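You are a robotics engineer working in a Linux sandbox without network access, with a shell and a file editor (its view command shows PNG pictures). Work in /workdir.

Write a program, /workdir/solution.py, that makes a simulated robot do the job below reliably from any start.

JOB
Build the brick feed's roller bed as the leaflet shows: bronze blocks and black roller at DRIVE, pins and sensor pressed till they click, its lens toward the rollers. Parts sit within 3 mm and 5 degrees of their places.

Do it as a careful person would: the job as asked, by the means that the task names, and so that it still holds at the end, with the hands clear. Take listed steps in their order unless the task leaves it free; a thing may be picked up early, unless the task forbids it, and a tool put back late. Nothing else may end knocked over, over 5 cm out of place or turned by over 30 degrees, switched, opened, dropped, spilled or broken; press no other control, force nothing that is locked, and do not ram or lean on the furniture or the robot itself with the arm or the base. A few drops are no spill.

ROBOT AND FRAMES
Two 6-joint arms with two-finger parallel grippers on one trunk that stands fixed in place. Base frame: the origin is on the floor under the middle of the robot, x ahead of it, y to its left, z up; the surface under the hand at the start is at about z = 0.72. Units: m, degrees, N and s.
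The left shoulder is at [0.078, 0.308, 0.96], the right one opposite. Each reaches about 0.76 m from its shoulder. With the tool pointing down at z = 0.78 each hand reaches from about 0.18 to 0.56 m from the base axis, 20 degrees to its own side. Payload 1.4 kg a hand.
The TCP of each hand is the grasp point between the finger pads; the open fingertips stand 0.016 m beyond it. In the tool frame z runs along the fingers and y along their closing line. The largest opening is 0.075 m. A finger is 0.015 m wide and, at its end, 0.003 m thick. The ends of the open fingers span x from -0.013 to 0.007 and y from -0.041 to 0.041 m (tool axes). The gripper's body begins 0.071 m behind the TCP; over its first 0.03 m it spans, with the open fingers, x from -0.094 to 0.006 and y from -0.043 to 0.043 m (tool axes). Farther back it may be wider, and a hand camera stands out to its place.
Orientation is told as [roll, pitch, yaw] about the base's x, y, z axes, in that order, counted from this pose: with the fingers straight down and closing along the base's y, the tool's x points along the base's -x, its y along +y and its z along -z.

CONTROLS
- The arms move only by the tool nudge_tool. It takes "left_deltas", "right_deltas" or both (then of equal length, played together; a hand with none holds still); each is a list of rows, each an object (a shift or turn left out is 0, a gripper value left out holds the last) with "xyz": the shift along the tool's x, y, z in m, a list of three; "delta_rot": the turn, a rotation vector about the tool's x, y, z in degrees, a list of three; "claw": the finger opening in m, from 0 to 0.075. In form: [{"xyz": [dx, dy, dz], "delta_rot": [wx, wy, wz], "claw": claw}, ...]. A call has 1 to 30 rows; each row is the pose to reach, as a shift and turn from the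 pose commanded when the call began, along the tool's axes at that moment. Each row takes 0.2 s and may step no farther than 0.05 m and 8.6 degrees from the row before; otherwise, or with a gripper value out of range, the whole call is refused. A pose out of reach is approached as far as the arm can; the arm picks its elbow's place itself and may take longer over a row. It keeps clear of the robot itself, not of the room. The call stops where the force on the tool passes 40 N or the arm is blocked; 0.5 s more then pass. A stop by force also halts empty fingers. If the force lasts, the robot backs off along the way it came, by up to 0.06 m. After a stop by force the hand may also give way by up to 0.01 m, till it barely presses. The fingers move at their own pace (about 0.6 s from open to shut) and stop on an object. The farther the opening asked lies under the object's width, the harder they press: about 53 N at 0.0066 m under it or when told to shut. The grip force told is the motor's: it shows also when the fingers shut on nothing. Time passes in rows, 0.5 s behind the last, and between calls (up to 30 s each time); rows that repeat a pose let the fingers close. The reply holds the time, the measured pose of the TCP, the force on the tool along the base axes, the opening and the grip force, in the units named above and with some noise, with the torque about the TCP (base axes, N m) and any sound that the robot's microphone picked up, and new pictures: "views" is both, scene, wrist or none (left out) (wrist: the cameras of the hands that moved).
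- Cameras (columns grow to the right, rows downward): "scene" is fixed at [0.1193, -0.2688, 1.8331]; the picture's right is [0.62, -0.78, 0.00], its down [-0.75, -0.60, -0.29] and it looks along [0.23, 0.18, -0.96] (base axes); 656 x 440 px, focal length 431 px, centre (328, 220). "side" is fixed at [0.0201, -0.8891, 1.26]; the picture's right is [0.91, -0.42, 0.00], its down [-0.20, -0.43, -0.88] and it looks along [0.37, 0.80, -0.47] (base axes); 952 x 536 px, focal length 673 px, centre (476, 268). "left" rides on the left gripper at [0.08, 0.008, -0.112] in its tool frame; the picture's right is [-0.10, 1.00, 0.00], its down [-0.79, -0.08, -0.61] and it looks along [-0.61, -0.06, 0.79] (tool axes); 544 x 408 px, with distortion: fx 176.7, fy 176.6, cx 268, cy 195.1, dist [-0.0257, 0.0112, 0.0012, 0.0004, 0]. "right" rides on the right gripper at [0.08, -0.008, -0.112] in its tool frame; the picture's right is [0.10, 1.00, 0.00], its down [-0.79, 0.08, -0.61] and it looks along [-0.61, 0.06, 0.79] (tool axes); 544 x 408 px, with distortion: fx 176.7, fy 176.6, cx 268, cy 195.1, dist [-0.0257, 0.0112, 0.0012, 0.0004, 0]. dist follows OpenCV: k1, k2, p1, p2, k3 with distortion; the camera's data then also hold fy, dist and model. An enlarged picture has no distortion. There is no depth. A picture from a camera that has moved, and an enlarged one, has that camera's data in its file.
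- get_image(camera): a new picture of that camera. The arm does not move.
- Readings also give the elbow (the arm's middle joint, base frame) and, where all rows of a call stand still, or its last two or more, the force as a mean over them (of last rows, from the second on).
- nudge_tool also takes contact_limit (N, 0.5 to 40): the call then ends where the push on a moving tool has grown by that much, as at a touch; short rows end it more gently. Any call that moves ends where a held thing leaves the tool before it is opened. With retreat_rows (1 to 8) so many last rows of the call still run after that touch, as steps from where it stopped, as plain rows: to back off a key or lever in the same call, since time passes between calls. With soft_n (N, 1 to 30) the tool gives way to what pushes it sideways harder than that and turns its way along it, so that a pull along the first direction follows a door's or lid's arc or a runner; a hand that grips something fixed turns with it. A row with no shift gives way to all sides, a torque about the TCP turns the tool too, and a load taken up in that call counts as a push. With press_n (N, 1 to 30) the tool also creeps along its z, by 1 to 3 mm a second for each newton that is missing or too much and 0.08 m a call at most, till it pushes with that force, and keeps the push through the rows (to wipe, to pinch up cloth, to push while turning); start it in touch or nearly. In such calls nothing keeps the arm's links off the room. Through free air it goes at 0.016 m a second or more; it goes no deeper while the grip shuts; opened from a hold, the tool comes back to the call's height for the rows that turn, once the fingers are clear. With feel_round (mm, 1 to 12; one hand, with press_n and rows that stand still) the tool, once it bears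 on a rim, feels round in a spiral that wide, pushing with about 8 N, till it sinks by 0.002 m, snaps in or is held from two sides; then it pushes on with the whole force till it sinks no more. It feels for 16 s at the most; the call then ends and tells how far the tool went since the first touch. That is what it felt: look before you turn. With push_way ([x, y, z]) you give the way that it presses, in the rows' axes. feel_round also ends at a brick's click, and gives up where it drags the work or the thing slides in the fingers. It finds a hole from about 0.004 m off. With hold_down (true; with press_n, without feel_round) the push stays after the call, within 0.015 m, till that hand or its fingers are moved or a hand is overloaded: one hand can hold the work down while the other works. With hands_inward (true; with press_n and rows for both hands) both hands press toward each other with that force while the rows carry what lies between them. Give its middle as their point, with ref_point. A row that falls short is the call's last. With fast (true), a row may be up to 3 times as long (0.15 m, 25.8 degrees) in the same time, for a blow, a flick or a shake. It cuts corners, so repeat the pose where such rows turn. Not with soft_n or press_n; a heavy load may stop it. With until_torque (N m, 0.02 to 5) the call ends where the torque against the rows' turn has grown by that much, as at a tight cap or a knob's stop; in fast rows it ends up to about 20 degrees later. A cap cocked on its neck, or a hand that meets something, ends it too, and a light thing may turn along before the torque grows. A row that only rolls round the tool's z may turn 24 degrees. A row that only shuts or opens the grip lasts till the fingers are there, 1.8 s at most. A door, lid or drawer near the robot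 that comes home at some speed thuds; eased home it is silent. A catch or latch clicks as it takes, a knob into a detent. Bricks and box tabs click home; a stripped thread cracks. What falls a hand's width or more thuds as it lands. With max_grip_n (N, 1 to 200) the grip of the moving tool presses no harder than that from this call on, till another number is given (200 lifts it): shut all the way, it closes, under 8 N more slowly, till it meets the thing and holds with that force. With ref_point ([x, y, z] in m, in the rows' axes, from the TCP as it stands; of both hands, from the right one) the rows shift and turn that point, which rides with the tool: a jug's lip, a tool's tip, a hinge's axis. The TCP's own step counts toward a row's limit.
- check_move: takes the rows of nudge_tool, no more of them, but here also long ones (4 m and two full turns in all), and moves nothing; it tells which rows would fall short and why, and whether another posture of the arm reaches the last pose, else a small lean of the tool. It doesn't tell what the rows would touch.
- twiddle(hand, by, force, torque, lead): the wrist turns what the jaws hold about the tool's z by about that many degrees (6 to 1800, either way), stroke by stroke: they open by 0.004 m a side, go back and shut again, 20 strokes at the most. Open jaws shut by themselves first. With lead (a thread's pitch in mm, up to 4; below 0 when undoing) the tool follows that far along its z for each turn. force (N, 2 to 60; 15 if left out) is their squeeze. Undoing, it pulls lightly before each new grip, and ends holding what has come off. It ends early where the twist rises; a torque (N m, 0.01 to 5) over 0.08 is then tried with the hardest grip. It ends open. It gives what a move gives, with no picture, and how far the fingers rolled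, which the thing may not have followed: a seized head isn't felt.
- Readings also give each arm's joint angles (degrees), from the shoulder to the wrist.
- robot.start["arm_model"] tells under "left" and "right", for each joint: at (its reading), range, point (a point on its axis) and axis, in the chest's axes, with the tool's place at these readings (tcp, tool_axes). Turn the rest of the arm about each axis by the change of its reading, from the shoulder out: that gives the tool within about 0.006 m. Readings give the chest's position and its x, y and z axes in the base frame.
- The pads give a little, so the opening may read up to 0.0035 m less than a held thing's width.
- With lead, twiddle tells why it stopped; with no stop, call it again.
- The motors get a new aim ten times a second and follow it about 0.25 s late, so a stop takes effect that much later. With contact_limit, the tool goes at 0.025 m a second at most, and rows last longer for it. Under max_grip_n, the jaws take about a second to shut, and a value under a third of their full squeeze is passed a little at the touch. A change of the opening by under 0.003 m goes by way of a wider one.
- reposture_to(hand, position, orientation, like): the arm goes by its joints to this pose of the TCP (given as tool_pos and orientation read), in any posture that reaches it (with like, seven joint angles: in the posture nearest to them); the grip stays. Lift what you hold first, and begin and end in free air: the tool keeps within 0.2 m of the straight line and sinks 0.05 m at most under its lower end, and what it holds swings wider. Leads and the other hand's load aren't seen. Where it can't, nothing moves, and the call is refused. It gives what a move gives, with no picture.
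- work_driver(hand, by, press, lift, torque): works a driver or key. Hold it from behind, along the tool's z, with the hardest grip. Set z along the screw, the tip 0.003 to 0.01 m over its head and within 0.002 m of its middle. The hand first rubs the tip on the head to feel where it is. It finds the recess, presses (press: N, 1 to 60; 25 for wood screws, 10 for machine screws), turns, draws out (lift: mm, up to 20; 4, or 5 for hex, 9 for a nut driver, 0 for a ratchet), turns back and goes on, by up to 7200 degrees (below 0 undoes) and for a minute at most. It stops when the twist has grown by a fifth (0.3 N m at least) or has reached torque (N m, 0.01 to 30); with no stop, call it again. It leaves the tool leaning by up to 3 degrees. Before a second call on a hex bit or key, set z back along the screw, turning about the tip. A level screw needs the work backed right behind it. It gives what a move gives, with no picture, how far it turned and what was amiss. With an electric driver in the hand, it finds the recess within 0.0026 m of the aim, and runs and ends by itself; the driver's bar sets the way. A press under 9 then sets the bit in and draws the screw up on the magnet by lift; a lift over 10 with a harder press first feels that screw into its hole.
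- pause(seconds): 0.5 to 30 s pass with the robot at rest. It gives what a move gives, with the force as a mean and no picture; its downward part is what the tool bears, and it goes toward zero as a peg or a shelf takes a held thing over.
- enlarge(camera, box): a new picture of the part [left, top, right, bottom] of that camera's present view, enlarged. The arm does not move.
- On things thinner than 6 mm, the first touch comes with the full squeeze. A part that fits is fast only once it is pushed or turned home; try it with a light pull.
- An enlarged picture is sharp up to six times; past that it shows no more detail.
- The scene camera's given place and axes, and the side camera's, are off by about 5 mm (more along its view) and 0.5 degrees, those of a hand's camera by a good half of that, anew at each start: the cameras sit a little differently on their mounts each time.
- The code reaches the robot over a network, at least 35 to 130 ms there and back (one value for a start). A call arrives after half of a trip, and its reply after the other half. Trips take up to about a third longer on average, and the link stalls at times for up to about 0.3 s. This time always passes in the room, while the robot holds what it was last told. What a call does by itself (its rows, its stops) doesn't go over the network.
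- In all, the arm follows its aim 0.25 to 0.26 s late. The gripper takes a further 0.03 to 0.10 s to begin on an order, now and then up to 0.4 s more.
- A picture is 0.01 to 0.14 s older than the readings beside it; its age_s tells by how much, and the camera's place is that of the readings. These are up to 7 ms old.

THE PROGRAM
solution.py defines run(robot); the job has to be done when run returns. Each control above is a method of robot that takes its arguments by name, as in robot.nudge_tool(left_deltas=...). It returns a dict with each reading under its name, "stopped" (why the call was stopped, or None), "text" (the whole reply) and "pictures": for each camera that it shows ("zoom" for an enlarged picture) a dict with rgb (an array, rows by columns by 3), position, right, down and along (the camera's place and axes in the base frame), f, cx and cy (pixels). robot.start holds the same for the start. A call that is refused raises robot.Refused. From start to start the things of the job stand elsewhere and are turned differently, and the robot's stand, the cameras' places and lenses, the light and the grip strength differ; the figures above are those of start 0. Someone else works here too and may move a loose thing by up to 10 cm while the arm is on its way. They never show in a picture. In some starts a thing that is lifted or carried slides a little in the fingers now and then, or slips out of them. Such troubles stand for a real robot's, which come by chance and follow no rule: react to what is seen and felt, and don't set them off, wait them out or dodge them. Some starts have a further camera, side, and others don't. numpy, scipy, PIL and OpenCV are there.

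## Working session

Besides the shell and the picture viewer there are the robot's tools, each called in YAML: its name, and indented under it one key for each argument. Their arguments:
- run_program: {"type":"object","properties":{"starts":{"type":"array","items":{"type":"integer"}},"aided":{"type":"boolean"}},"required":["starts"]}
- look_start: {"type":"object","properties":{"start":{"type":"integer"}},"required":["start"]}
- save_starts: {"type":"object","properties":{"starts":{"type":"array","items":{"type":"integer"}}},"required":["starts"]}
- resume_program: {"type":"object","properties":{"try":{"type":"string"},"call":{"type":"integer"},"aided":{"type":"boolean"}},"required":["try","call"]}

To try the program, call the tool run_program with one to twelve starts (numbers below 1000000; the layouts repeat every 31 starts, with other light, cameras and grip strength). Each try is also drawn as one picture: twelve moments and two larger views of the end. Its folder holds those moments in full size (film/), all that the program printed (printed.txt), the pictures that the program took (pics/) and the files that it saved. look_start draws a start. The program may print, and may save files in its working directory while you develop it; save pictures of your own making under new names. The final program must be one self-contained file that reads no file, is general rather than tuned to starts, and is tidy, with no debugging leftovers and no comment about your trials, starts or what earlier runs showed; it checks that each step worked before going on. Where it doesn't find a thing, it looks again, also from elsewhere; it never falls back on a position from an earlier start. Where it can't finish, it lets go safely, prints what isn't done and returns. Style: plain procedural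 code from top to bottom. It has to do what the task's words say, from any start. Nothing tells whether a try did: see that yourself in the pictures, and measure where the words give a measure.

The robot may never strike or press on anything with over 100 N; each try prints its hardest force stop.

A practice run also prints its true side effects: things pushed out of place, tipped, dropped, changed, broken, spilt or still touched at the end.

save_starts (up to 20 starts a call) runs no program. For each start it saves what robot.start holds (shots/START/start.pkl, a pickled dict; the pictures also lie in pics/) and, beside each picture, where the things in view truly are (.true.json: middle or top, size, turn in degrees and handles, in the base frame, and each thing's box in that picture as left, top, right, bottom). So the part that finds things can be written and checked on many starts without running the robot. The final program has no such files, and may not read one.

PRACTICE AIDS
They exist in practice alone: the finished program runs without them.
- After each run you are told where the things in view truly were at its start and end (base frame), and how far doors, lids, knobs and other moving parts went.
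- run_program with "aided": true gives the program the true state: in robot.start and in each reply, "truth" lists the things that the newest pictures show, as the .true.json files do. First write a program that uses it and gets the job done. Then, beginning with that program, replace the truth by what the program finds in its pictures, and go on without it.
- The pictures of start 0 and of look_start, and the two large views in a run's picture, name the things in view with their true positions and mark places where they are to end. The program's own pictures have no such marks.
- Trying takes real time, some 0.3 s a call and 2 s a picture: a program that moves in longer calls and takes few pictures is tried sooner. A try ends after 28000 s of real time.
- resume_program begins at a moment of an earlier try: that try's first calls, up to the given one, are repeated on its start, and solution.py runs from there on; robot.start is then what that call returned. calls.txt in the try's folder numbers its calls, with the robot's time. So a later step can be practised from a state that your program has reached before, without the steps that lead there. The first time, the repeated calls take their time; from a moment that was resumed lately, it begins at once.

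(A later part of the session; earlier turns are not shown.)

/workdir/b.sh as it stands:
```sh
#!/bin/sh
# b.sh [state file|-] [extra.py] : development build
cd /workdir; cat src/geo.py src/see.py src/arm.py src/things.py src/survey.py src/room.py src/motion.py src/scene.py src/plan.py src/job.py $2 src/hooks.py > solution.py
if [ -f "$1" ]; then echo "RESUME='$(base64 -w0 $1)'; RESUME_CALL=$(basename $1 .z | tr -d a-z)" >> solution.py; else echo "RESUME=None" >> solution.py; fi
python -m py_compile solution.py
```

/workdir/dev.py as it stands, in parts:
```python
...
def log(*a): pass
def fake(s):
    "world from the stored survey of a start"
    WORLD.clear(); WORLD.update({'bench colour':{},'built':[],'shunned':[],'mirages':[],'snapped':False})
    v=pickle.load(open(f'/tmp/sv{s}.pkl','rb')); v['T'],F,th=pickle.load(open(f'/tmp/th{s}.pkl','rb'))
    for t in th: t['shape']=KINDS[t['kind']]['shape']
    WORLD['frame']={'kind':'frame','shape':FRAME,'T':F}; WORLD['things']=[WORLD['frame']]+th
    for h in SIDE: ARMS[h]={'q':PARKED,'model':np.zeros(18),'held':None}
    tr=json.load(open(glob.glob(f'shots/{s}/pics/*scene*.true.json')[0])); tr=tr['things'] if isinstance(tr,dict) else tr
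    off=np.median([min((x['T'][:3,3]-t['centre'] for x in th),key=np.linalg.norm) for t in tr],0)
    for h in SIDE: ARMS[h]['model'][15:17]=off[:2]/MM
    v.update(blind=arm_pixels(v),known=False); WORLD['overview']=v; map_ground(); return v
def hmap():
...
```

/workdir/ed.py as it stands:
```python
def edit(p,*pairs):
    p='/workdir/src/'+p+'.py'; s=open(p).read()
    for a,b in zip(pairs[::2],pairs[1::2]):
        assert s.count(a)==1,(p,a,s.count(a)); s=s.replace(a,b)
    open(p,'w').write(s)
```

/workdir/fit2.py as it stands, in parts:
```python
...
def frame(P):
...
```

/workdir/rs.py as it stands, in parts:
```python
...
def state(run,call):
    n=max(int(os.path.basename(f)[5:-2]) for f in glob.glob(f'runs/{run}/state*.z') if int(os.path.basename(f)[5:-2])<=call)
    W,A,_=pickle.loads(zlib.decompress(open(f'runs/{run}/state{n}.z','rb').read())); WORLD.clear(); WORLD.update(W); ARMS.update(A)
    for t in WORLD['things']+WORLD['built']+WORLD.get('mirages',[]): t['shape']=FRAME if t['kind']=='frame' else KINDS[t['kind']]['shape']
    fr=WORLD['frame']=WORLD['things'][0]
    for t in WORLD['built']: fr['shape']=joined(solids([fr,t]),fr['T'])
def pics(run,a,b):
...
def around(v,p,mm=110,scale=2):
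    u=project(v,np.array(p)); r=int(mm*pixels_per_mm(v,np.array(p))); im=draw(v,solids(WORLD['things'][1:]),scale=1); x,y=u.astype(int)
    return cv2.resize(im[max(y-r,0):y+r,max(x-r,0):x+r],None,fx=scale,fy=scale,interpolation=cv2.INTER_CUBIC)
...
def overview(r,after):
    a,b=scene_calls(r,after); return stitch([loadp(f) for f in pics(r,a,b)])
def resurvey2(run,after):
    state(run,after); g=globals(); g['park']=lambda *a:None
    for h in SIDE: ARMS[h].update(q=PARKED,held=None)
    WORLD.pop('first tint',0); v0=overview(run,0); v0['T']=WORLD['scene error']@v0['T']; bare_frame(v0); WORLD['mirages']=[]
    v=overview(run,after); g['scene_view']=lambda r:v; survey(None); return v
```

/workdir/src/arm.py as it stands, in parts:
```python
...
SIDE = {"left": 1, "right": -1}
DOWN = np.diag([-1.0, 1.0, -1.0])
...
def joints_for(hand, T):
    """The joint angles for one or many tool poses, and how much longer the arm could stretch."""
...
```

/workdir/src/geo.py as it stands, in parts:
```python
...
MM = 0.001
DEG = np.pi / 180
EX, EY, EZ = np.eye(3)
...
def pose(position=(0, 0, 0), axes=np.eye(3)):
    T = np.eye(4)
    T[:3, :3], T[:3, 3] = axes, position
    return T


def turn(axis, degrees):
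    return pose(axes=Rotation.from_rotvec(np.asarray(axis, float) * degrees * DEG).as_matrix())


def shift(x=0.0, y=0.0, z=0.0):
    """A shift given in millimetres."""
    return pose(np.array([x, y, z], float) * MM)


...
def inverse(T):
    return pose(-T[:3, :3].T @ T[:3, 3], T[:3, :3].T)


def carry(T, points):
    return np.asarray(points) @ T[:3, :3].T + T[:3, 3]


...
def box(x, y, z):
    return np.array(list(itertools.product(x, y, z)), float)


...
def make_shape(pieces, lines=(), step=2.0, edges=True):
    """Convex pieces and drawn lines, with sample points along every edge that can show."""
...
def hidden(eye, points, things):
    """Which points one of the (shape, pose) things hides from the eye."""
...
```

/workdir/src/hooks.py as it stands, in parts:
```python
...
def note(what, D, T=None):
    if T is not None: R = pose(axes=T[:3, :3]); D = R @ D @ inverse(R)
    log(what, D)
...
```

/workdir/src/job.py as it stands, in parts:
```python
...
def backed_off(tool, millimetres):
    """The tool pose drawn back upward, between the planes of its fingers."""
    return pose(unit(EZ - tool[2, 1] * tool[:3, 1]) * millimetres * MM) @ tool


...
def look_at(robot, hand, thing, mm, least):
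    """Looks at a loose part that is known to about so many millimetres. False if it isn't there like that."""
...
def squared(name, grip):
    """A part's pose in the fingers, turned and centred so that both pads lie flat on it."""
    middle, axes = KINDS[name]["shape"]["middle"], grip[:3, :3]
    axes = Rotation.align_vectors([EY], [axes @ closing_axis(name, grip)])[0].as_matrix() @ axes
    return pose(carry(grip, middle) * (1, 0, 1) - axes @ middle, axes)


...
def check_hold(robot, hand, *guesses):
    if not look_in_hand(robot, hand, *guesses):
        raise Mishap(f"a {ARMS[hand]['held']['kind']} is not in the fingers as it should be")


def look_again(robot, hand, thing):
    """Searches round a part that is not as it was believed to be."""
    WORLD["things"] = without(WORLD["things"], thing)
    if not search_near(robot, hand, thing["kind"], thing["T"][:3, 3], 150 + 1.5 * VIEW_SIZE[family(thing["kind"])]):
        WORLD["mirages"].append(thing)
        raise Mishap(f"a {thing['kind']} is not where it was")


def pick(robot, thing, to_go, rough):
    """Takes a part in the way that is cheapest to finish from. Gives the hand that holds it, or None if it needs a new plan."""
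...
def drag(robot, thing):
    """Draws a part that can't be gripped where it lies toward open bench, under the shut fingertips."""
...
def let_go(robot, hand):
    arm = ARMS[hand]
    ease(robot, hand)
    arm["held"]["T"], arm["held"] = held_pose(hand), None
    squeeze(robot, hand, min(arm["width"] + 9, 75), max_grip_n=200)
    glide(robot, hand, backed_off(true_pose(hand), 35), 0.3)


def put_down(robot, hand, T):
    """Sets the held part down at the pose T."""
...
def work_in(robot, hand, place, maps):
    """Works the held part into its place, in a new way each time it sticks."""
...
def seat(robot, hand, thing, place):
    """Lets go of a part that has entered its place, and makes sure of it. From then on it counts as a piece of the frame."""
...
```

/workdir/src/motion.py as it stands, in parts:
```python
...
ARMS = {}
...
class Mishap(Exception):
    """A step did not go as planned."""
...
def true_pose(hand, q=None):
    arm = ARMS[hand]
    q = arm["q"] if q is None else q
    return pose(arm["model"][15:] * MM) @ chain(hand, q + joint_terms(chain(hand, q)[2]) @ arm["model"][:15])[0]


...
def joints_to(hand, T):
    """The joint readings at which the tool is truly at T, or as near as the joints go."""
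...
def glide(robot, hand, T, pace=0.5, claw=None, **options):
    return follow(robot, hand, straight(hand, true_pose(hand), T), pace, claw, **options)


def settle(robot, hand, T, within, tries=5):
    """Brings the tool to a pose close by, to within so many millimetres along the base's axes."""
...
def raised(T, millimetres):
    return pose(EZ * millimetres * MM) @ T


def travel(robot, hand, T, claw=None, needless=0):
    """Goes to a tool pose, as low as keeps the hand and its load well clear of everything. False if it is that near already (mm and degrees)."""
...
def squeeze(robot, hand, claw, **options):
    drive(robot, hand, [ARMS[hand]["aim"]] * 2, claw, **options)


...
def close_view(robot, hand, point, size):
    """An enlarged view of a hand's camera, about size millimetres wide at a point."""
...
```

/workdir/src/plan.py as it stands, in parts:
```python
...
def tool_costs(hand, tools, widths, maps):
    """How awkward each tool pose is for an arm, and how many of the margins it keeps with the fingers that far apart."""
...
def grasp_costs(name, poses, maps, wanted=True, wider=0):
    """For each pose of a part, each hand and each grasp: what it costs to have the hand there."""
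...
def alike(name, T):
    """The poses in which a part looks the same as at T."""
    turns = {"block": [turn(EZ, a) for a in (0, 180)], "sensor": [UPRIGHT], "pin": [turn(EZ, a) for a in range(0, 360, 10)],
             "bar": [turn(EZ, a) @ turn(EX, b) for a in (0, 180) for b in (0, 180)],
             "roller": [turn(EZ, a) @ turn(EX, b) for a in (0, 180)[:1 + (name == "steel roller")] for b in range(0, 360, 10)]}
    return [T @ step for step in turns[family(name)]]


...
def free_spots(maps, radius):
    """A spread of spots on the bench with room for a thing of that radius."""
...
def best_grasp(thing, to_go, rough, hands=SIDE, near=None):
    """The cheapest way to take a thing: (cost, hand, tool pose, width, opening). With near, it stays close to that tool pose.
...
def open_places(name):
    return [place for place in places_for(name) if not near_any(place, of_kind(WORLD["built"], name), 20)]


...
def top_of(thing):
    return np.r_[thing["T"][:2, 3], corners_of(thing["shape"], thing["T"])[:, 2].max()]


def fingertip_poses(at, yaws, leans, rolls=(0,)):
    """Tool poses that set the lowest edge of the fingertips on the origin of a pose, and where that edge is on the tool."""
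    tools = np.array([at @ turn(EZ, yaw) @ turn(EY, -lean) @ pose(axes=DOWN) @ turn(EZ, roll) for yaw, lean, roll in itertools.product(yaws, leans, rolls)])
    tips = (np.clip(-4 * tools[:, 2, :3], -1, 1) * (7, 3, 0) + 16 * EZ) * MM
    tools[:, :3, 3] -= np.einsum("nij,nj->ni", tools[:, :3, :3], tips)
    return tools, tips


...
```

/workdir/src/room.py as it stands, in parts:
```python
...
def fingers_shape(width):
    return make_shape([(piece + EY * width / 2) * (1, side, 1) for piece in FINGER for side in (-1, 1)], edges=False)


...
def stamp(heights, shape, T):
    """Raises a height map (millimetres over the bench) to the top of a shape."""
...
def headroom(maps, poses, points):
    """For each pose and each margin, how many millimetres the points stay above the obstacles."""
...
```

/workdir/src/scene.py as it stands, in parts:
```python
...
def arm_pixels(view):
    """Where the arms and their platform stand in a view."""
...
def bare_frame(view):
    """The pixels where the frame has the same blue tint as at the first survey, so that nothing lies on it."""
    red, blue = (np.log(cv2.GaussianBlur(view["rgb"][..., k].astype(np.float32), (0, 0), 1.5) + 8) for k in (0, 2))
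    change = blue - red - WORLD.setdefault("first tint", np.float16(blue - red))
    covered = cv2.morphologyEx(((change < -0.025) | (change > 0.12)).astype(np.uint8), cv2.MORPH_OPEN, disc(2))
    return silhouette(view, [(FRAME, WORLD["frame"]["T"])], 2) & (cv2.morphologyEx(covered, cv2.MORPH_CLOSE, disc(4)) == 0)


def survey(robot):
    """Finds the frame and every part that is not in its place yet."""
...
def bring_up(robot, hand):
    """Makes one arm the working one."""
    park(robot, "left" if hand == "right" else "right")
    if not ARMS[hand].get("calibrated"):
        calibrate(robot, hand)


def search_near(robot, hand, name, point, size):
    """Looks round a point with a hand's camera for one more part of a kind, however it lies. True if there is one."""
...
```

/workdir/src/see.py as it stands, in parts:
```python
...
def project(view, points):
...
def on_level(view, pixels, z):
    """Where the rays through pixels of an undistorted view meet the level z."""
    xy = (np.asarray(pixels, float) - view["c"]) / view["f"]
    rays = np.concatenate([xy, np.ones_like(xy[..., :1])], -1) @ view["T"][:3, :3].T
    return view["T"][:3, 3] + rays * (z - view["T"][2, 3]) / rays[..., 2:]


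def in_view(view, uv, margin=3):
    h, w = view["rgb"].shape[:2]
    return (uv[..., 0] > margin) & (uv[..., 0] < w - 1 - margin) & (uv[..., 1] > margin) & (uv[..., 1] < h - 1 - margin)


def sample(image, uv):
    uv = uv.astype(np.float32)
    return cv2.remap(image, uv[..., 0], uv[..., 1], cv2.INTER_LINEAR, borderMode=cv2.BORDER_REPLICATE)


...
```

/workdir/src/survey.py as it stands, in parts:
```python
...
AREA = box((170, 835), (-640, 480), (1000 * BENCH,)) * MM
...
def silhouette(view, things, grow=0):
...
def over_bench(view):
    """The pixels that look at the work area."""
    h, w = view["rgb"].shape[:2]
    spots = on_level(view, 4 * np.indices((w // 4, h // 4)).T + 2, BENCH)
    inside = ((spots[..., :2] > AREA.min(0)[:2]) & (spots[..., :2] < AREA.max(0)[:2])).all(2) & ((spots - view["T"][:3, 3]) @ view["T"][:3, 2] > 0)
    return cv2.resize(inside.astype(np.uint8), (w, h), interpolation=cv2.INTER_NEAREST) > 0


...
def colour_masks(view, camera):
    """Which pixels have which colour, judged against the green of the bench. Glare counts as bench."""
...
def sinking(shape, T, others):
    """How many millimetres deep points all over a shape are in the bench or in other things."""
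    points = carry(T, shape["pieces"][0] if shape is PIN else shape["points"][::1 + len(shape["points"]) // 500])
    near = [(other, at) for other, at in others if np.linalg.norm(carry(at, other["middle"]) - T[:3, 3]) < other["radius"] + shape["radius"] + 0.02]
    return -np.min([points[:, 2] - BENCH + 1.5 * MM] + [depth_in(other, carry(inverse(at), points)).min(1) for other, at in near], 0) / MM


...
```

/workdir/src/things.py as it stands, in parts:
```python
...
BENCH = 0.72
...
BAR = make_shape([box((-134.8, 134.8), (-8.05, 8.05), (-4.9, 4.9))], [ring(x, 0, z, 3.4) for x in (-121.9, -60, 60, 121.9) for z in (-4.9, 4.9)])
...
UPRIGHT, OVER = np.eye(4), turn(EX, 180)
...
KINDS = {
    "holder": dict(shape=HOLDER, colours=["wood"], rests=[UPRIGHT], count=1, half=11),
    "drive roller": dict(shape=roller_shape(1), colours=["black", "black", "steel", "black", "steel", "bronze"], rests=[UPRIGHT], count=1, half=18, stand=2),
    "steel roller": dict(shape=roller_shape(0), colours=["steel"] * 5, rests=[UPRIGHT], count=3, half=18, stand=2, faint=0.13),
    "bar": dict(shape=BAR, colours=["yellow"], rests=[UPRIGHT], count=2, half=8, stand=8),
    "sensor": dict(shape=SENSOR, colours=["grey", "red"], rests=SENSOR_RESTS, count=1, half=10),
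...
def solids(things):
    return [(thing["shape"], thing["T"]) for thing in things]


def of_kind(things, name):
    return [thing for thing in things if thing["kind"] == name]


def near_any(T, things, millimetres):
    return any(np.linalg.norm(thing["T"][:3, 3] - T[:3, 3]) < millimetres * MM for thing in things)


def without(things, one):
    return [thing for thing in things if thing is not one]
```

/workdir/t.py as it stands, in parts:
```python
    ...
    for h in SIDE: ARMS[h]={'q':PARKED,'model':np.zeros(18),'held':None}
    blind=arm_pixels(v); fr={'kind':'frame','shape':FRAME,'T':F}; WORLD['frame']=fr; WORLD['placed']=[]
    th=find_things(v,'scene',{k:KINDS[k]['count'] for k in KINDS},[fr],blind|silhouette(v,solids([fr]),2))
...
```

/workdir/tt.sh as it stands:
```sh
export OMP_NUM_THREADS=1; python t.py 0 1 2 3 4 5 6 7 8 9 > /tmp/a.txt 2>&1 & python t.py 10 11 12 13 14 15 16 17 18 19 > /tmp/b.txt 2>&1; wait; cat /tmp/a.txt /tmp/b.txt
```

```bash
cd /workdir; export OMP_NUM_THREADS=1; cp -r src old/src19; grep -E "DROP|MISHAP|BUILT|DRAG|drag |plan" runs/019_start0/log.txt | cut -c1-120 | sed -n '8,50p'; cat > x.py <<'E'
exec(open('rs.py').read())
r='019_start0'
calls=[int(l.split()[0]) for l in open(f'runs/{r}/log.txt') if 'MISHAP' in l]
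v=resurvey2(r,calls[-2]); v0=overview(r,0); v0['T']=v['T']
ims=[]
for p in [(0.66,-0.155,0.73),(0.826,0.087,0.73)]:
    ims.append(np.hstack([cv2.resize(around(w,p,80,3),(480,480)) for w in (v0,v)]))
cv2.imwrite('x.png',np.vstack(ims)); print(v['rgb'].shape)
E
python x.py
```

```text
118 plan nylon block 0 0.45 [422.9 146.3 732.8]
144 BUILT nylon block
144 plan nylon block 0 0.47 [467.8 101.8 732.9]
177 BUILT nylon block
177 plan nylon block 0 0.58 [541.9 133.1 732.9]
186 DROP nylon block [ 87.1  54.4 121.8  -8.8   3.5  80.4]
189 MISHAP practice drop
204 plan nylon block 0 0.56 [581.4 122.8 732.8]
231 BUILT nylon block
231 plan nylon block 0 0.61 [552.  -57.7 739.8]
234 plan nylon block 0 1.16 [553.5 -57.1 737.5]
249 DROP nylon block [ 54.4  37.4  97.2  -0.5  -1.4 109.3]
252 MISHAP practice drop
266 plan nylon block 0 inf [ 535.7 -126.4  736. ]
266 plan nylon block 1 inf [ 535.7 -126.4  736. ]
266 plan nylon block 2 2.80 [ 535.7 -126.4  736. ]
283 plan nylon block 0 1.75 [348.6  91.6 729.2]
283 plan nylon block 1 1.69 [348.6  91.6 729.2]
315 BUILT nylon block
315 plan nylon block 0 inf [744.8  66.6 732.7]
315 plan nylon block 1 inf [744.8  66.6 732.7]
315 plan nylon block 2 9.24 [744.8  66.6 732.7]
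315 DRAG left 20.57 lean 65.00 step [-33.8   9.1   0. ] q [ 18.5  86.3  36.9  -3.1  79.5 -53.8]
327 drag from [-14.3   5.  -18.3] [-1.6 -0.1  0.4]
329 drag to [-45.7  12.7 -25.2] [ 2.8 -1.5 -1.4]
360 MISHAP a nylon block is missing
392 MISHAP a nylon block is missing
422 plan nylon block 0 inf [ 694.9 -367.6  728.8]
422 plan nylon block 1 inf [ 694.9 -367.6  728.8]
422 plan nylon block 2 inf [ 694.9 -367.6  728.8]
422 MISHAP a nylon block can't be reached
454 MISHAP a nylon block is missing
486 MISHAP a nylon block is missing
518 MISHAP a nylon block is missing
548 plan nylon block 0 inf [ 695.2 -367.7  728.8]
548 plan nylon block 1 inf [ 695.2 -367.7  728.8]
548 plan nylon block 2 inf [ 695.2 -367.7  728.8]
548 MISHAP a nylon block can't be reached
580 MISHAP a nylon block is missing
610 plan nylon block 0 inf [ 695.5 -367.2  728.9]
610 plan nylon block 1 inf [ 695.5 -367.2  728.9]
610 plan nylon block 2 inf [ 695.5 -367.2  728.9]
610 MISHAP a nylon block can't be reached
(1711, 1944, 3)
```

View /workdir/x.png

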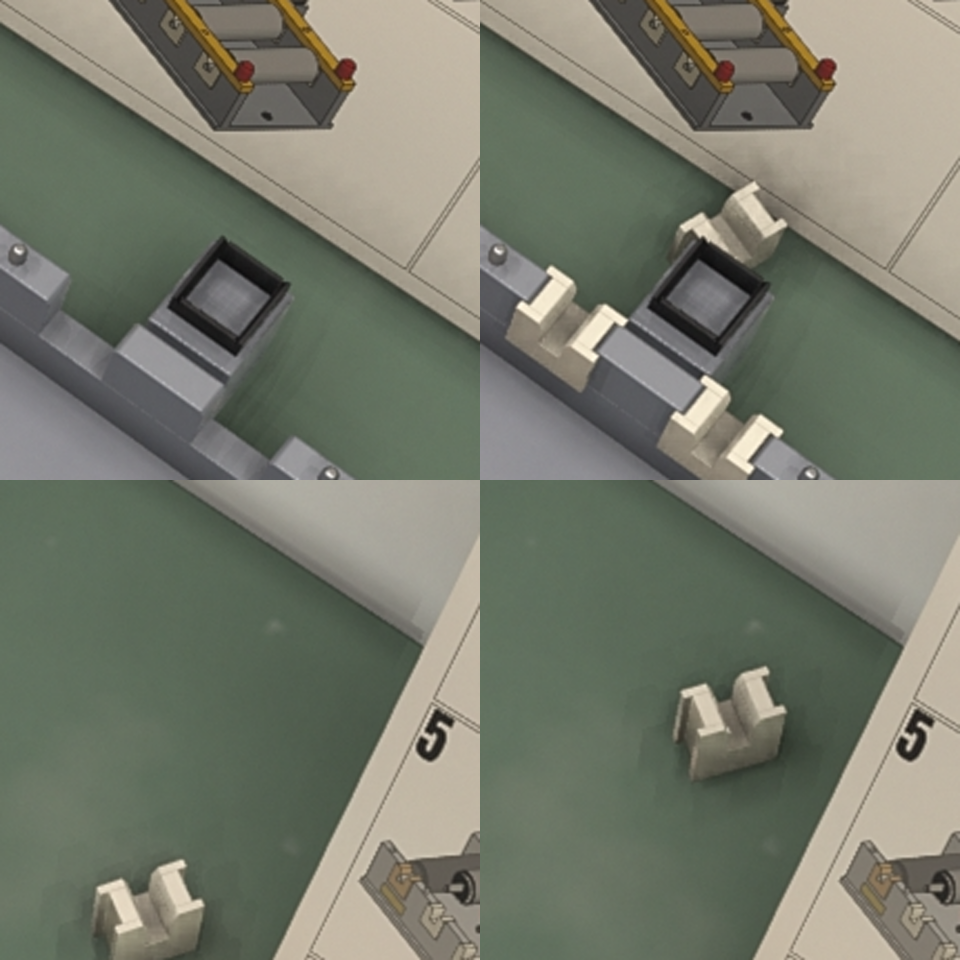

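```bash
cd /workdir; for d in runs/01[5789]_*; do awk -v d=$d '/ plan /{p=$0} / TAKE /{ if ($4>3.2) {t=d" | "p" | "$3" "$4" lean "$6" cant "$8" "$12" "$13" "$14" "$15" "$16; w=1} } /MISHAP|BUILT|set down/{ if(w){print t" => "$2" "$3" "$4" "$5" "$6; w=0}}' $d/log.txt; done | sed 's/runs.//' | cut -c1-210
```

```text
015_start1 | 444 plan nylon block 2 4.07 [765.6 246.1 733.1] | left 4.60 lean 56.57 cant -11.90 [ 1.3 84.5 35.3 3.6 => set down [ 0.2 -0.4
015_start1 | 845 plan pin 1 3.55 [415.1 -24.3 727.6] | left 3.62 lean 27.19 cant 9.75 [ 41.6 45.7 100. 8.3 => MISHAP stopped in row 6
015_start1 | 949 plan pin 1 3.65 [424.3   0.4 727.6] | right 4.22 lean 20.65 cant -20.35 [ 47. 44.8 102.4 9.8 => MISHAP a pin does not
015_start1 | 993 plan pin 2 4.80 [423.9  -0.7 727.8] | right 4.83 lean 22.24 cant -20.37 [ 44.6 43.4 105.4 6.5 => MISHAP a pin does not
015_start1 | 1049 plan pin 2 6.18 [427.8   0.3 727.6] | left 5.68 lean 36.19 cant 10.48 [ 38.4 41.8 113.6 -11.6 => set down [-0.8 -0.3 3.3
015_start14 | 592 plan pin 1 2.44 [208.1  36.8 727.6] | left 3.38 lean 25.19 cant 0.43 [54.7 59.1 82.8 64.3 82.2 => BUILT pin   
015_start16 | 287 plan nylon block 1 3.57 [687.9 -39.5 732.9] | left 3.58 lean 55.45 cant -0.03 [26.4 85.7 31.7 7.4 87.8 => set down [-2.5 1.7 -0.2
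015_start16 | 743 plan pin 2 5.41 [ 400.2 -178.   727.6] | right 5.49 lean 15.25 cant -0.01 [ 21.7 42.4 103.7 38.8 => set down [-0.4 -1.7 1.7
015_start16 | 801 plan pin 2 5.52 [ 373.1 -292.2  727.7] | right 5.55 lean 30.69 cant 10.13 [ -5.3 27.9 138.1 -8.4 => set down [-1.8 -1.3 1.4
015_start6 | 551 plan steel roller 2 4.82 [ 665.8 -312.5  742.2] | right 3.23 lean 19.96 cant -19.95 [ 2.5 70.2 51. 37.2 => set down [-0.2 2. 2.9
015_start9 | 573 plan pin 2 4.97 [419.6   0.4 727.7] | right 4.93 lean 34.56 cant -0.07 [ 37. 43.6 108.8 -3.9 => BUILT pin   
017_start17 | 599 plan pin 1 3.30 [416.2 -72.9 727.7] | right 3.43 lean 40.03 cant 0.15 [ 44.4 46. 101.3 25. => BUILT pin   
017_start19 | 516 plan pin 2 4.77 [420.9  88.1 727.6] | right 4.75 lean 9.73 cant 0.00 [ 49.4 75.2 37.1 62.9 => MISHAP a pin does not
017_start19 | 557 plan pin 1 3.63 [419.3  79.1 727.8] | left 3.21 lean 25.00 cant 0.07 [ 32.9 40.7 107.8 11.1 => set down [-0.6 1.7 2.9
017_start19 | 618 plan pin 2 6.91 [416.8  -4.3 727.3] | right 6.74 lean 25.49 cant -19.82 [ 46.8 51.6 89.1 21.8 => MISHAP a pin does not
017_start19 | 655 plan pin 2 7.30 [413.9  -6.3 727.7] | left 7.35 lean 24.69 cant -19.73 [ 44. 43.6 104.6 10.4 => MISHAP a pin does not
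017_start19 | 695 plan pin 2 7.61 [413.4  -5.6 727.7] | right 7.66 lean 14.62 cant -0.02 [ 39.9 53.2 82.4 34.6 => MISHAP a pin does not
017_start19 | 733 plan pin 1 3.71 [414.   -9.6 727.7] | right 3.38 lean 14.59 cant 0.03 [ 39.5 52.7 83.2 34.3 => MISHAP a pin does not
017_start19 | 769 plan pin 2 5.69 [411.4 -15.3 727.7] | right 5.81 lean 9.43 cant 0.09 [ 40.5 55.1 78.4 40.5 => MISHAP a pin does not
017_start19 | 806 plan pin 2 6.69 [412.8 -17.1 727.7] | right 6.80 lean 9.38 cant 0.11 [ 40.2 55.1 78.4 40.6 => MISHAP a pin does not
017_start19 | 843 plan pin 2 7.06 [412.3 -19.7 727.8] | left 6.90 lean 20.20 cant -0.32 [ 47.4 51.5 85.4 26.7 => set down [-1.2 1.9 3.6
017_start2 | 670 plan pin 1 3.33 [464.3 -36.1 727.6] | left 3.73 lean 30.00 cant -0.98 [ 45.3 58.1 75.2 21.6 => MISHAP the fingers missed a
017_start2 | 696 plan pin 2 5.98 [453.5 -44.8 728. ] | right 7.29 lean 11.04 cant 5.89 [ 30.2 47.9 92. 32.1 => MISHAP a pin does not
017_start2 | 734 plan pin 2 7.14 [453.9 -43.8 727.6] | right 7.21 lean 10.82 cant 9.85 [28.7 45. 99.3 22.8 96.4 => MISHAP a pin does not
017_start2 | 771 plan pin 2 5.60 [461.2 -39.3 727.7] | right 5.75 lean 20.08 cant -0.17 [ 36.1 58.7 70.1 53.7 => BUILT pin   
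017_start6 | 998 plan pin 1 3.07 [477.  -60.6 728.2] | left 3.41 lean 41.22 cant -0.24 [ 48. 58.3 80. 10.1 => MISHAP a pin does not
017_start6 | 1033 plan pin 1 2.97 [474.2 -60.2 728.2] | right 3.31 lean 44.82 cant 0.30 [ 21.1 42.6 108.4 -1.8 => MISHAP a pin does not
018_start11 | 372 plan nylon block 1 4.15 [499.4  52.4 739.3] | left 7.52 lean 10.06 cant 0.55 [30. 65.5 52.1 51.1 97.6 => MISHAP the fingers missed a
018_start11 | 516 plan nylon block 2 6.42 [497.8 -10.3 741.6] | left 5.14 lean 48.10 cant 2.77 [ 25.9 53.9 87. 7.4 => MISHAP stopped in row 5
018_start12 | 648 plan sensor 1 1.35 [ 300.9 -160.9  740.9] | left inf lean 0.75 cant -0.17 [ 62. 61.1 67.8 54.5 => set down [ 1.7 0.7
018_start19 | 495 plan pin 1 4.43 [419.5  89.1 727.7] | left 4.10 lean 30.21 cant -0.35 [ 38. 36.3 119.6 -4.1 => MISHAP the fingers missed a
018_start19 | 527 plan pin 2 4.82 [423.8  98.8 727.7] | left 4.59 lean 31.10 cant 0.19 [ 36.9 35.4 122.1 -8.9 => set down [-0.7 0.7 3.4
018_start19 | 588 plan pin 2 5.24 [416.2  -4.1 727.7] | right 7.29 lean 18.65 cant -9.95 [ 42.8 49.6 90.6 22.4 => set down [-1. -0.2 2.
018_start2 | 767 plan pin 1 3.33 [464.3 -36.1 727.5] | left 4.83 lean 24.86 cant -1.01 [ 43.8 60.9 67.9 30. => set down [-1. 0.8 2.2
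018_start2 | 829 plan sensor 1 1.30 [ 313.8 -170.8  740.9] | left inf lean 0.91 cant 0.02 [ 62.7 65.6 57.8 56.2 => set down [-1. -1. 2.
018_start7 | 622 plan sensor 1 1.12 [ 247.3 -241.9  740.5] | left inf lean 0.65 cant 0.23 [ 73.7 84.2 21. 76.8 => set down [-0.4 -1.6 -0.3
018_start8 | 265 plan nylon block 2 3.57 [778.2 132.7 732.8] | left 3.52 lean 58.43 cant 22.48 [ 12.5 86.8 32.1 1.7 => set down [ 0.9 1.2
019_start1 | 281 plan nylon block 1 4.10 [540.1  10.4 736.2] | right 4.97 lean 30.78 cant -0.08 [ 28.2 69.4 48.6 42.8 => set down [ 3.8 0.9
019_start1 | 324 plan nylon block 2 4.05 [765.6 246.2 733.1] | left 4.61 lean 56.52 cant -12.00 [ 1.3 84.7 34.7 4. => set down [ 0.8 -0.3
019_start16 | 287 plan nylon block 1 3.58 [687.9 -39.5 732.9] | left 3.59 lean 55.48 cant -0.08 [26.3 85.9 31.3 7.6 87.8 => set down [ 0.4 0.8
019_start16 | 655 plan pin 1 3.34 [ 373.1 -292.2  727.7] | right 3.21 lean 10.10 cant -0.16 [ 1.6 32.3 123.3 25.4 => MISHAP the fingers missed a
019_start16 | 677 plan pin 1 3.27 [ 363.7 -292.8  727.6] | right 3.34 lean 30.98 cant 0.11 [ -6. 28.9 133.9 5.5 => set down [-0.2 -0.7 0.6
019_start16 | 721 plan pin 2 4.51 [ 400.2 -178.   727.6] | right 4.07 lean 14.77 cant -0.04 [ 22.9 41.5 105.8 30.4 => set down [ 0.2 -0.2
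019_start16 | 769 plan sensor 1 1.12 [ 345.1 -341.   740. ] | left inf lean 0.27 cant 0.10 [ 67.2 84.5 21. 74.9 => set down [ 0.3 1.3
```

```bash
cd /workdir; export OMP_NUM_THREADS=1; cat > x0.py <<'E'
from ed import edit
edit('things',
'''"bar": [(EY, 16, [((x, 0, 0), depth, abs(x) / 150 + (4 - depth) / 20) for x in (0, 20, -20, 60, -60) for depth in (4, 1.5, -1)])],''',
'''"bar": [(EY, 16, [((x, 0, 0), depth, abs(x) / 150 + (4 - depth) / 20) for x in (0, 20, -20, 60, -60) for depth in (4, 1.5, -1)]
             + [((x, 0, 0), 4, 1.6) for x in (105, -105)])],''',
'''HOLDER = make_shape([box((-84.5, 84.5), (-11.5, 11.5), (-11, 11))])
''','''HOLDER = make_shape([box((-84.5, 84.5), (-11.5, 11.5), (-11, 11))])
PLATFORM = make_shape([box((-100, 175), (-445, 445), (795, 865))], edges=False)
''')
edit('survey',
'''AREA = box((170, 835), (-640, 480), (1000 * BENCH,)) * MM
WORLD = {"things": [], "built": [], "bench colour": {}, "shunned": [], "mirages": [], "snapped": False}''',
'''AREA = box((100, 980), (-640, 480), (1000 * BENCH,)) * MM
WORLD = {"things": [], "built": [], "bench colour": {}, "shunned": [], "mirages": [], "snapped": False}''',
'''    spots = on_level(view, 4 * np.indices((w // 4, h // 4)).T + 2, BENCH)
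    inside = ((spots[..., :2] > AREA.min(0)[:2]) & (spots[..., :2] < AREA.max(0)[:2])).all(2) & ((spots - view["T"][:3, 3]) @ view["T"][:3, 2] > 0)
    return cv2.resize(inside.astype(np.uint8), (w, h), interpolation=cv2.INTER_NEAREST) > 0
''','''    spots, eye = on_level(view, 4 * np.indices((w // 4, h // 4)).T + 2, BENCH), view["T"][:3, 3]
    inside = ((spots[..., :2] > AREA.min(0)[:2]) & (spots[..., :2] < (WORLD["wall"], AREA[:, 1].max()))).all(2) & ((spots - eye) @ view["T"][:3, 2] > 0)
    inside[inside] = ~hidden(eye, spots[inside], [(PLATFORM, np.eye(4))])
    return cv2.resize(inside.astype(np.uint8), (w, h), interpolation=cv2.INTER_NEAREST) > 0
''',
'''def stencil(view, kind, T, window, scale):''','''def find_wall(view, masks):
    """How far ahead of the robot the bench ends."""
    spots = np.stack(np.meshgrid(np.arange(0.6, 1.0, 0.002), np.arange(-0.6, 0.48, 0.02), [BENCH]), -1)[:, :, 0]
    uv = project(view, spots)
    return np.percentile((spots[..., 0] * sample(masks["bench"].astype(np.uint8), uv) * in_view(view, uv)).max(1), 88) - 4 * MM


def stencil(view, kind, T, window, scale):''',
'''votes[key] = 2 * shows.astype(np.uint8) + (taken & masks[key])''','''votes[key] = 2 * shows.astype(np.uint8) + (taken & masks[key] | (taken | blind) & (bleed > 0))''')
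edit('room',
'''def obstacles(without=None):
    """Height maps (tenths of a millimetre) of all that stands on the bench but one thing, grown by each of the margins."""
    heights = WORLD["ground"].copy()
    for thing in WORLD["things"]:
        if thing is not without:
            stamp(heights, thing["shape"], thing["T"])
''','''def platform_edge():
    """How far the robot's platform reaches out over the bench."""
    return (170 + np.mean([arm["model"][15] for arm in ARMS.values()])) * MM


def obstacles(*but, platform=145):
    """Height maps (tenths of a millimetre) of all that stands on the bench but some things, grown by each of the margins."""
    heights = WORLD["ground"].copy()
    heights[:int(platform_edge() / MM)] = platform
    for thing in functools.reduce(without, but, WORLD["things"]):
        stamp(heights, thing["shape"], thing["T"])
''')
edit('scene',
'''    cube, pieces = box(*[(-1, 1)] * 3) * MM, [box((-200, 180), (-420, 420), (720, 865)) * MM]''','''    cube, pieces = box(*[(-1, 1)] * 3) * MM, list(PLATFORM["pieces"])''',
'''    rest = ~(masks["bench"] | blind | paper | cloth | view["known"]) & view["rgb"].any(2)''','''    rest = ~(masks["bench"] | blind | paper | cloth | view["known"]) & view["rgb"].any(2) & over_bench(view)''',
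'''    heights[xy[..., 0] < 0.18] = 145
''','''    heights[xy[..., 0] > WORLD["wall"] + 8 * MM] = 300
''',
'''    view["T"] = WORLD["scene error"] @ view["T"]
    view.update(blind=arm_pixels(view), known=False)
    wanted = {name: kind["count"] - len(of_kind(WORLD["built"], name)) for name, kind in KINDS.items()}
    found = find_things(view, "scene", wanted, [WORLD["frame"]] + WORLD["built"], view["blind"] | bare_frame(view), WORLD["mirages"])
    WORLD.update(things=[WORLD["frame"]] + found, overview=view)''','''    view["T"] = WORLD["scene error"] @ view["T"]
    view.update(blind=arm_pixels(view), known=False)
    WORLD.setdefault("wall", find_wall(view, colour_masks(view, "scene")))
    wanted = {name: kind["count"] - len(of_kind(WORLD["built"], name)) for name, kind in KINDS.items()}
    found = find_things(view, "scene", wanted, [WORLD["frame"]] + WORLD["built"], view["blind"] | bare_frame(view))
    WORLD.update(things=[WORLD["frame"]] + found, overview=view)''',
'''    view = close_view(robot, hand, point, size)
    fingers = silhouette(view, [(fingers_shape(ARMS[hand]["width"]), true_pose(hand))], 3)
    found = [thing for thing in find_things(view, hand, {name: 1}, WORLD["things"] + WORLD["built"], fingers)''','''    arm, view = ARMS[hand], close_view(robot, hand, point, size)
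    fingers = silhouette(view, [(fingers_shape(arm["width"]), true_pose(hand))] + ([(arm["held"]["shape"], held_pose(hand))] if arm["held"] else []), 3)
    found = [thing for thing in find_things(view, hand, {name: 1}, WORLD["things"] + WORLD["built"], fingers)''',
'''    """Goes over the bench with the hands' cameras until a part of a kind shows."""
    for hand, side in SIDE.items():
        bring_up(robot, hand)
        for x, y, lean, ahead in ((0.33, 0.04, -15, 0.02), (0.45, 0.04, 5, 0.12), (0.5, 0.3, 10, 0.15), (0.33, 0.3, -15, 0.02)):
            travel(robot, hand, pose((x, y * side, BENCH + 0.14)) @ turn(EY, -lean) @ pose(axes=DOWN), 75)
            if search_near(robot, hand, name, np.array([x + ahead, y * side, BENCH]), 450):
                return
''','''    """Goes over the bench with the hands' cameras until a part of a kind shows: under the platform, in front, and out to the wall."""
    for hand, side in SIDE.items():
        bring_up(robot, hand)
        for x, y, yaw, lean, ahead in ((0.33, 0.06, -130, 0, 0.24), (0.33, 0.04, 0, -15, 0.02), (0.45, 0.04, 0, 5, 0.12), (0.58, 0.16, -45, 30, 0.18),
                                       (0.6, 0.28, -15, 30, 0.2), (0.5, 0.3, 0, 10, 0.1), (0.33, 0.3, 0, -15, 0.02)):
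            facing = pose((x, y * side, BENCH)) @ turn(EZ, yaw * side)
            travel(robot, hand, facing @ shift(z=140) @ turn(EY, -lean) @ pose(axes=DOWN), 75)
            if search_near(robot, hand, name, carry(facing, ahead * EX), 450):
                return
''')
edit('survey',
'''def find_things(view, camera, wanted, known, blind, mirages=()):''','''def find_things(view, camera, wanted, known, blind):''',
'''solids(of_kind(mirages, name))''','''solids(of_kind(WORLD["mirages"], name))''')
edit('motion',
'''def in_range(q):''','''def held_pose(hand):
    return true_pose(hand) @ ARMS[hand]["grip"]


def in_range(q):''')
edit('plan',
'''    places, maps, loose = open_places(name), obstacles(), of_kind(WORLD["things"], name)
    loose = [thing for thing in loose if near_any(thing["T"], [{"T": place} for place in places], 30)] or loose
''','''    first = [thing for thing in of_kind(WORLD["things"], name) if on_frame(thing)]
    places, maps, loose = open_places(name), obstacles(*first), first or of_kind(WORLD["things"], name)
''',
'''def best_plan(name):''','''def on_frame(thing):
    """Whether some of a loose part lies over the frame."""
    points = carry(inverse(WORLD["frame"]["T"]) @ thing["T"], thing["shape"]["points"]) / MM
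    return ((np.abs(points[:, :2]) < (78, 131)).all(1) | (np.abs(points[:, :2] - (102, 0)) < 13).all(1)).any()


def best_plan(name):''',
'''def best_drag(thing):
    """The cheapest way to draw a thing toward open bench: (cost, hand, tool pose, fingertip, shift)."""
    maps, options = obstacles(thing), [(np.inf, None, None, None, None)]
    spots = np.array(free_spots(maps, 22) + [(0.35, 0)])
    tools, tips = fingertip_poses(pose(top_of(thing)), range(0, 360, 15), range(0, 70, 5), range(-90, 91, 45))
    for hand in SIDE:
        costs = tool_costs(hand, raised(tools, 2), 0, maps)[0]
        index = np.argsort(costs)[:150]
        for step in (carry(turn(EZ, yaw), 0.035 * EX) for yaw in range(0, 360, 15)):
            if headroom(maps, np.array([raised(pose(step * k / 3) @ thing["T"], 2) for k in (1, 2, 3)]), thing["shape"]["points"])[:, 0].min() > 0:
                whole = costs[index] + tool_costs(hand, pose(step) @ raised(tools[index], 2), 0, maps)[0]
                left = np.linalg.norm(spots - (thing["T"][:3, 3] + step)[:2], axis=1).min()
                options.append((whole.min() + left / 0.01, hand, tools[index[whole.argmin()]], tips[index[whole.argmin()]], step))
    return min(options, key=lambda option: option[0])
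''','''def slides(thing, millimetres):
    """The shifts along which a thing is free to slide, the most useful first, each with a cost for how far from open bench it ends."""
    maps, ways = obstacles(thing, platform=0), []
    spots = np.array(free_spots(obstacles(thing), 22) + [(0.35, 0)])
    for step in (carry(turn(EZ, yaw), millimetres * MM * EX) for yaw in range(0, 360, 15)):
        if headroom(maps, np.array([raised(pose(step * k / 3) @ thing["T"], 2) for k in (1, 2, 3)]), thing["shape"]["points"])[:, 0].min() > 0:
            ways.append((step, np.linalg.norm(spots - (thing["T"][:3, 3] + step)[:2], axis=1).min() / 0.015))
    return sorted(ways, key=lambda way: way[1])[:10]


def best_drag(thing):
    """The cheapest way to draw a thing along under the fingertips: (cost, hand, tool pose, fingertip, shift)."""
    maps, options = obstacles(thing), [(np.inf, None, None, None, None)]
    tools, tips = fingertip_poses(pose(top_of(thing)), range(0, 360, 15), range(0, 55, 5), range(-90, 91, 45))
    for hand in SIDE:
        costs = np.where(joints_for(hand, tools)[1] > 25 * MM, tool_costs(hand, raised(tools, 2), 0, maps)[0], np.inf)
        index = np.argsort(costs)[:150]
        for step, left in slides(thing, 35):
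            whole = costs[index] + tool_costs(hand, pose(step) @ raised(tools[index], 2), 0, maps)[0]
            options.append((whole.min() + left, hand, tools[index[whole.argmin()]], tips[index[whole.argmin()]], step))
    return min(options, key=lambda option: option[0])


def rake_strokes(thing):
    """The ways to hook a sloping bar over a thing's far edge and draw it along. For each its cost and four poses of the bar:
    short of the thing, on it, at the stroke's end and short of it again."""
    maps, points, strokes = obstacles(thing, platform=0), carry(thing["T"], thing["shape"]["points"]), []
    for (step, left), slope in itertools.product(slides(thing, 60), (15, 20, 25, 30)):
        T = pose(thing["T"][:3, 3]) @ turn(EZ, np.arctan2(-step[1], -step[0]) / DEG) @ turn(EY, slope)
        edge = max(carry(inverse(T), points), key=lambda point: point[2] - (abs(point[1]) > 7 * MM))
        T = T @ pose(edge * (1, 0, 1)) @ shift(-120, 0, 4.9)
        poses = np.array([raised(pose(far * step) @ T, up) for far, up in ((1.5, 25), (0, 0), (1, 0), (2.5, 25))])
        over, short = (carry(P, BAR["points"]) for P in (raised(T, 20), poses[0]))
        low_enough = ((over[:, 0] > platform_edge()) | (over[:, 2] < BENCH + 0.078)).all() and short[:, 0].min() > platform_edge()
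        if low_enough and headroom(maps, poses, BAR["points"])[:, 1].min() > 0:
            strokes.append((left + (30 - slope) / 30, poses))
    return strokes


def best_stroke(hand, thing):
    """The four poses of the best stroke with the bar that a hand holds."""
    arm, maps, options = ARMS[hand], obstacles(), [(np.inf, None)]
    for cost, poses in rake_strokes(thing):
        for way in (poses @ flip for flip in alike("bar", UPRIGHT)):
            options.append((cost + tool_costs(hand, way @ inverse(arm["grip"]), round(arm["width"]), maps)[0] @ STROKE_WEIGHTS, way))
    cost, poses = min(options, key=lambda option: option[0])
    log("stroke", cost)
    if not np.isfinite(cost):
        raise Mishap(f"a {thing['kind']} can't be raked any further")
    return poses
''',
'''GRASPS = {}
''','''STROKE_WEIGHTS = np.array([1.0, 3.0, 1.0, 1.0])
GRASPS = {}
''')
edit('job',
'''def held_pose(hand):
    return true_pose(hand) @ ARMS[hand]["grip"]


''','',
'''above < 3 + 1.5 * KINDS[thing["kind"]].get("stand", 0)''','''above < max(9, 3 + 1.5 * KINDS[thing["kind"]].get("stand", 0))''',
'''sinking(shape, thing["T"], solids([WORLD["frame"]]))''','''sinking(shape, raised(thing["T"], 4), solids([WORLD["frame"]]))''',
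'''    arm.update(held=thing, grip=squared(name, as_it_lay), taken_at=true_pose(hand))''','''    arm.update(held=thing, grip=squared(name, as_it_lay), taken_at=true_pose(hand), taken_from=thing["T"])''',
'''    """Draws a part that can't be gripped where it lies toward open bench, under the shut fingertips."""
    cost, hand, tool, tip, step = best_drag(thing)
    if not np.isfinite(cost):
        raise Mishap(f"a {thing['kind']} can't be reached")
''','''    """Draws a part toward open bench under the shut fingertips. False if there is no way to."""
    cost, hand, tool, tip, step = best_drag(thing)
    if not np.isfinite(cost):
        return False
''',
'''            return look_again(robot, hand, thing)
        tool = pose(top_of(thing) - before) @ tool''','''            look_again(robot, hand, thing)
            return True
        tool = pose(top_of(thing) - before) @ tool''',
'''    squeeze(robot, hand, 45)
    survey(robot)
''','''    squeeze(robot, hand, 45)
    survey(robot)
    return True


def keep_sight(robot, hand, thing):
    """Looks at a part that may have turned or tumbled. Gives it as it lies now."""
    if look_at(robot, hand, thing, 4, 0.06):
        return thing
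    look_again(robot, hand, thing)
    return WORLD["things"][-1]


def rake(robot, thing, to_go):
    """Draws a part that the hands can't reach toward open bench with the end of a loose bar. False if there is no way to."""
    bars = without(of_kind(WORLD["things"], "bar"), thing)
    strokes = rake_strokes(thing) if bars else []
    if not strokes:
        return False
    costs = grasp_costs("bar", np.vstack([poses for _, poses in strokes]), obstacles())
    raking = np.min([cost + np.tensordot(STROKE_WEIGHTS, four, 1) for (cost, _), four in zip(strokes, np.split(costs, len(strokes)))], 0)
    cost, bar = min(((best_grasp(bar, raking, False)[0], bar) for bar in bars), key=lambda pair: pair[0])
    log("RAKE", cost)
    hand = pick(robot, bar, raking, False) if np.isfinite(cost) else None
    if hand is None:
        return np.isfinite(cost)
    arm = ARMS[hand]
    arm["held"], bar["T"] = dict(bar), arm["taken_from"]
    for _ in range(5):
        travel(robot, hand, best_stroke(hand, thing)[0] @ inverse(arm["grip"]), needless=25)
        check_hold(robot, hand)
        thing = keep_sight(robot, hand, thing)
        short, on, end, clear = best_stroke(hand, thing) @ inverse(arm["grip"])
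        log("q", joints_to(hand, on))
        travel(robot, hand, short, needless=25)
        glide(robot, hand, raised(on, 20))
        settle(robot, hand, raised(on, 14), (2, 2, 3), 3)
        for tool, height in ((on, -6), (end, -6), (end, 25), (clear, 0)):
            glide(robot, hand, raised(tool, height), 0.25)
            note("rake at", inverse(raised(tool, height) @ arm["grip"] @ shift(120)) @ held_pose(hand) @ shift(120), tool @ arm["grip"])
        thing["T"] = end @ inverse(on) @ thing["T"]
        thing = keep_sight(robot, hand, thing)
        log("raked to", thing["T"])
        if best_grasp(thing, to_go, False)[0] < 3:
            break
    put_down(robot, hand, bar["T"])
    survey(robot)
    return True
''',
'''    """Lets go of a part that has entered its place, and makes sure of it. From then on it counts as a piece of the frame."""
    let_go(robot, hand)
''','''    """Makes sure of a part that has entered its place. From then on it counts as a piece of the frame."""
''',
'''    if cost > 9:
        return drag(robot, thing)
    hand = pick(robot, thing, to_go, rough)
''','''    place = next((place for place in open_places(name) if near_any(place, [thing], 8)), None)
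    if place is not None and np.isfinite(cost) and not thing.get("rechecked"):
        _, hand, tool, _, opening = best_grasp(thing, to_go, rough)
        thing["rechecked"] = True
        bring_up(robot, hand)
        travel(robot, hand, backed_off(tool, 45), opening)
        return seat(robot, hand, thing, place)
    if cost > 9 and drag(robot, thing) or cost > 5.5 and not on_frame(thing) and rake(robot, thing, to_go):
        return
    if not np.isfinite(cost):
        WORLD["mirages"].append(thing)
        raise Mishap(f"a {name} can't be reached")
    hand = pick(robot, thing, to_go, rough)
''',
'''    work_in(robot, hand, place, maps)
    seat(robot, hand, thing, place)''','''    work_in(robot, hand, place, maps)
    let_go(robot, hand)
    seat(robot, hand, thing, place)''')
E
python x0.py && sed -i 's/    for h in SIDE: ARMS\[h\]={.q.:PARKED,.model.:np.zeros(18),.held.:None}\n    blind/XX/' t.py && python - <<'E'
s=open('/workdir/t.py').read()
s=s.replace("    blind=arm_pixels(v);","    WORLD['wall']=find_wall(v,m); print('wall %.3f'%(WORLD['wall']-F[0,3]),end=' '); blind=arm_pixels(v);")
open('/workdir/t.py','w').write(s)
s=open('/workdir/dev.py').read()
s=s.replace("    v.update(blind=arm_pixels(v),known=False);","    WORLD['wall']=F[0,3]+0.37; v.update(blind=arm_pixels(v),known=False);")
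open('/workdir/dev.py','w').write(s)
s=open('/workdir/rs.py').read()
s=s.replace("    fr=WORLD['frame']=WORLD['things'][0]\n","    fr=WORLD['frame']=WORLD['things'][0]; WORLD.setdefault('wall',fr['T'][0,3]+0.37)\n")
open('/workdir/rs.py','w').write(s)
E
./b.sh - && sh tt.sh
```

```text
wall 0.372 0 24s 20 doubt 0 s96 err [] holder [-140   27   10] [(0, 20)]
wall 0.371 1 22s 20 doubt 0 h111 err [] holder [-139   27   12] [(1, 20)]
wall 0.372 2 21s 20 doubt 0  err [] holder [-140   27   12] [(0, 20)]
wall 0.369 3 29s 20 doubt 0 h110 s110 s110 err [] holder [-140   27   11] [(0, 20), (0, 32)]
wall 0.372 4 23s 20 doubt 0  err [] holder [-140   27   11] [(179, 20), (3, 30)]
wall 0.370 5 23s 20 doubt 0  err [] holder [-139   27   12] [(1, 20)]
wall 0.374 6 22s 20 doubt 0 s107 err [] holder [-140   27   12] [(0, 20), (179, 8)]
wall 0.349 7 51s 20 doubt 0  err [] holder [-140   27   11] [(0, 20), (0, 30)]
wall 0.372 8 17s 20 doubt 0  err [] holder [-140   27   12] [(1, 20)]
wall 0.372 9 25s 20 doubt 0  err [] holder [-140   27   12] [(0, 20)]
wall 0.371 10 23s 20 doubt 0  err [] holder [-140   27   11] [(0, 19)]
wall 0.369 11 26s 20 doubt 0  err [] holder [-139   27   11] [(0, 20), (0, 30)]
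wall 0.370 12 45s 20 doubt 0 s110 s107 err [] holder [-140   27   11] [(0, 20)]
wall 0.374 13 21s 20 doubt 0  err [] holder [-140   27   11] [(0, 20)]
wall 0.371 14 26s 20 doubt 0 h111 s96 err [] holder [-140   27   11] [(1, 20)]
wall 0.371 15 28s 20 doubt 0 p111 err [] holder [-140   27   11] [(0, 19)]
wall 0.373 16 26s 20 doubt 0  err [] holder [-140   27   11] [(0, 20)]
wall 0.348 17 23s 20 doubt 0  err [] holder [-140   27   11] [(0, 20)]
wall 0.372 18 37s 20 doubt 0 s111 err [] holder [-139   27   12] [(1, 20), (0, 32)]
wall 0.374 19 26s 20 doubt 0  err [] holder [-141   27   12] [(0, 20)]
```

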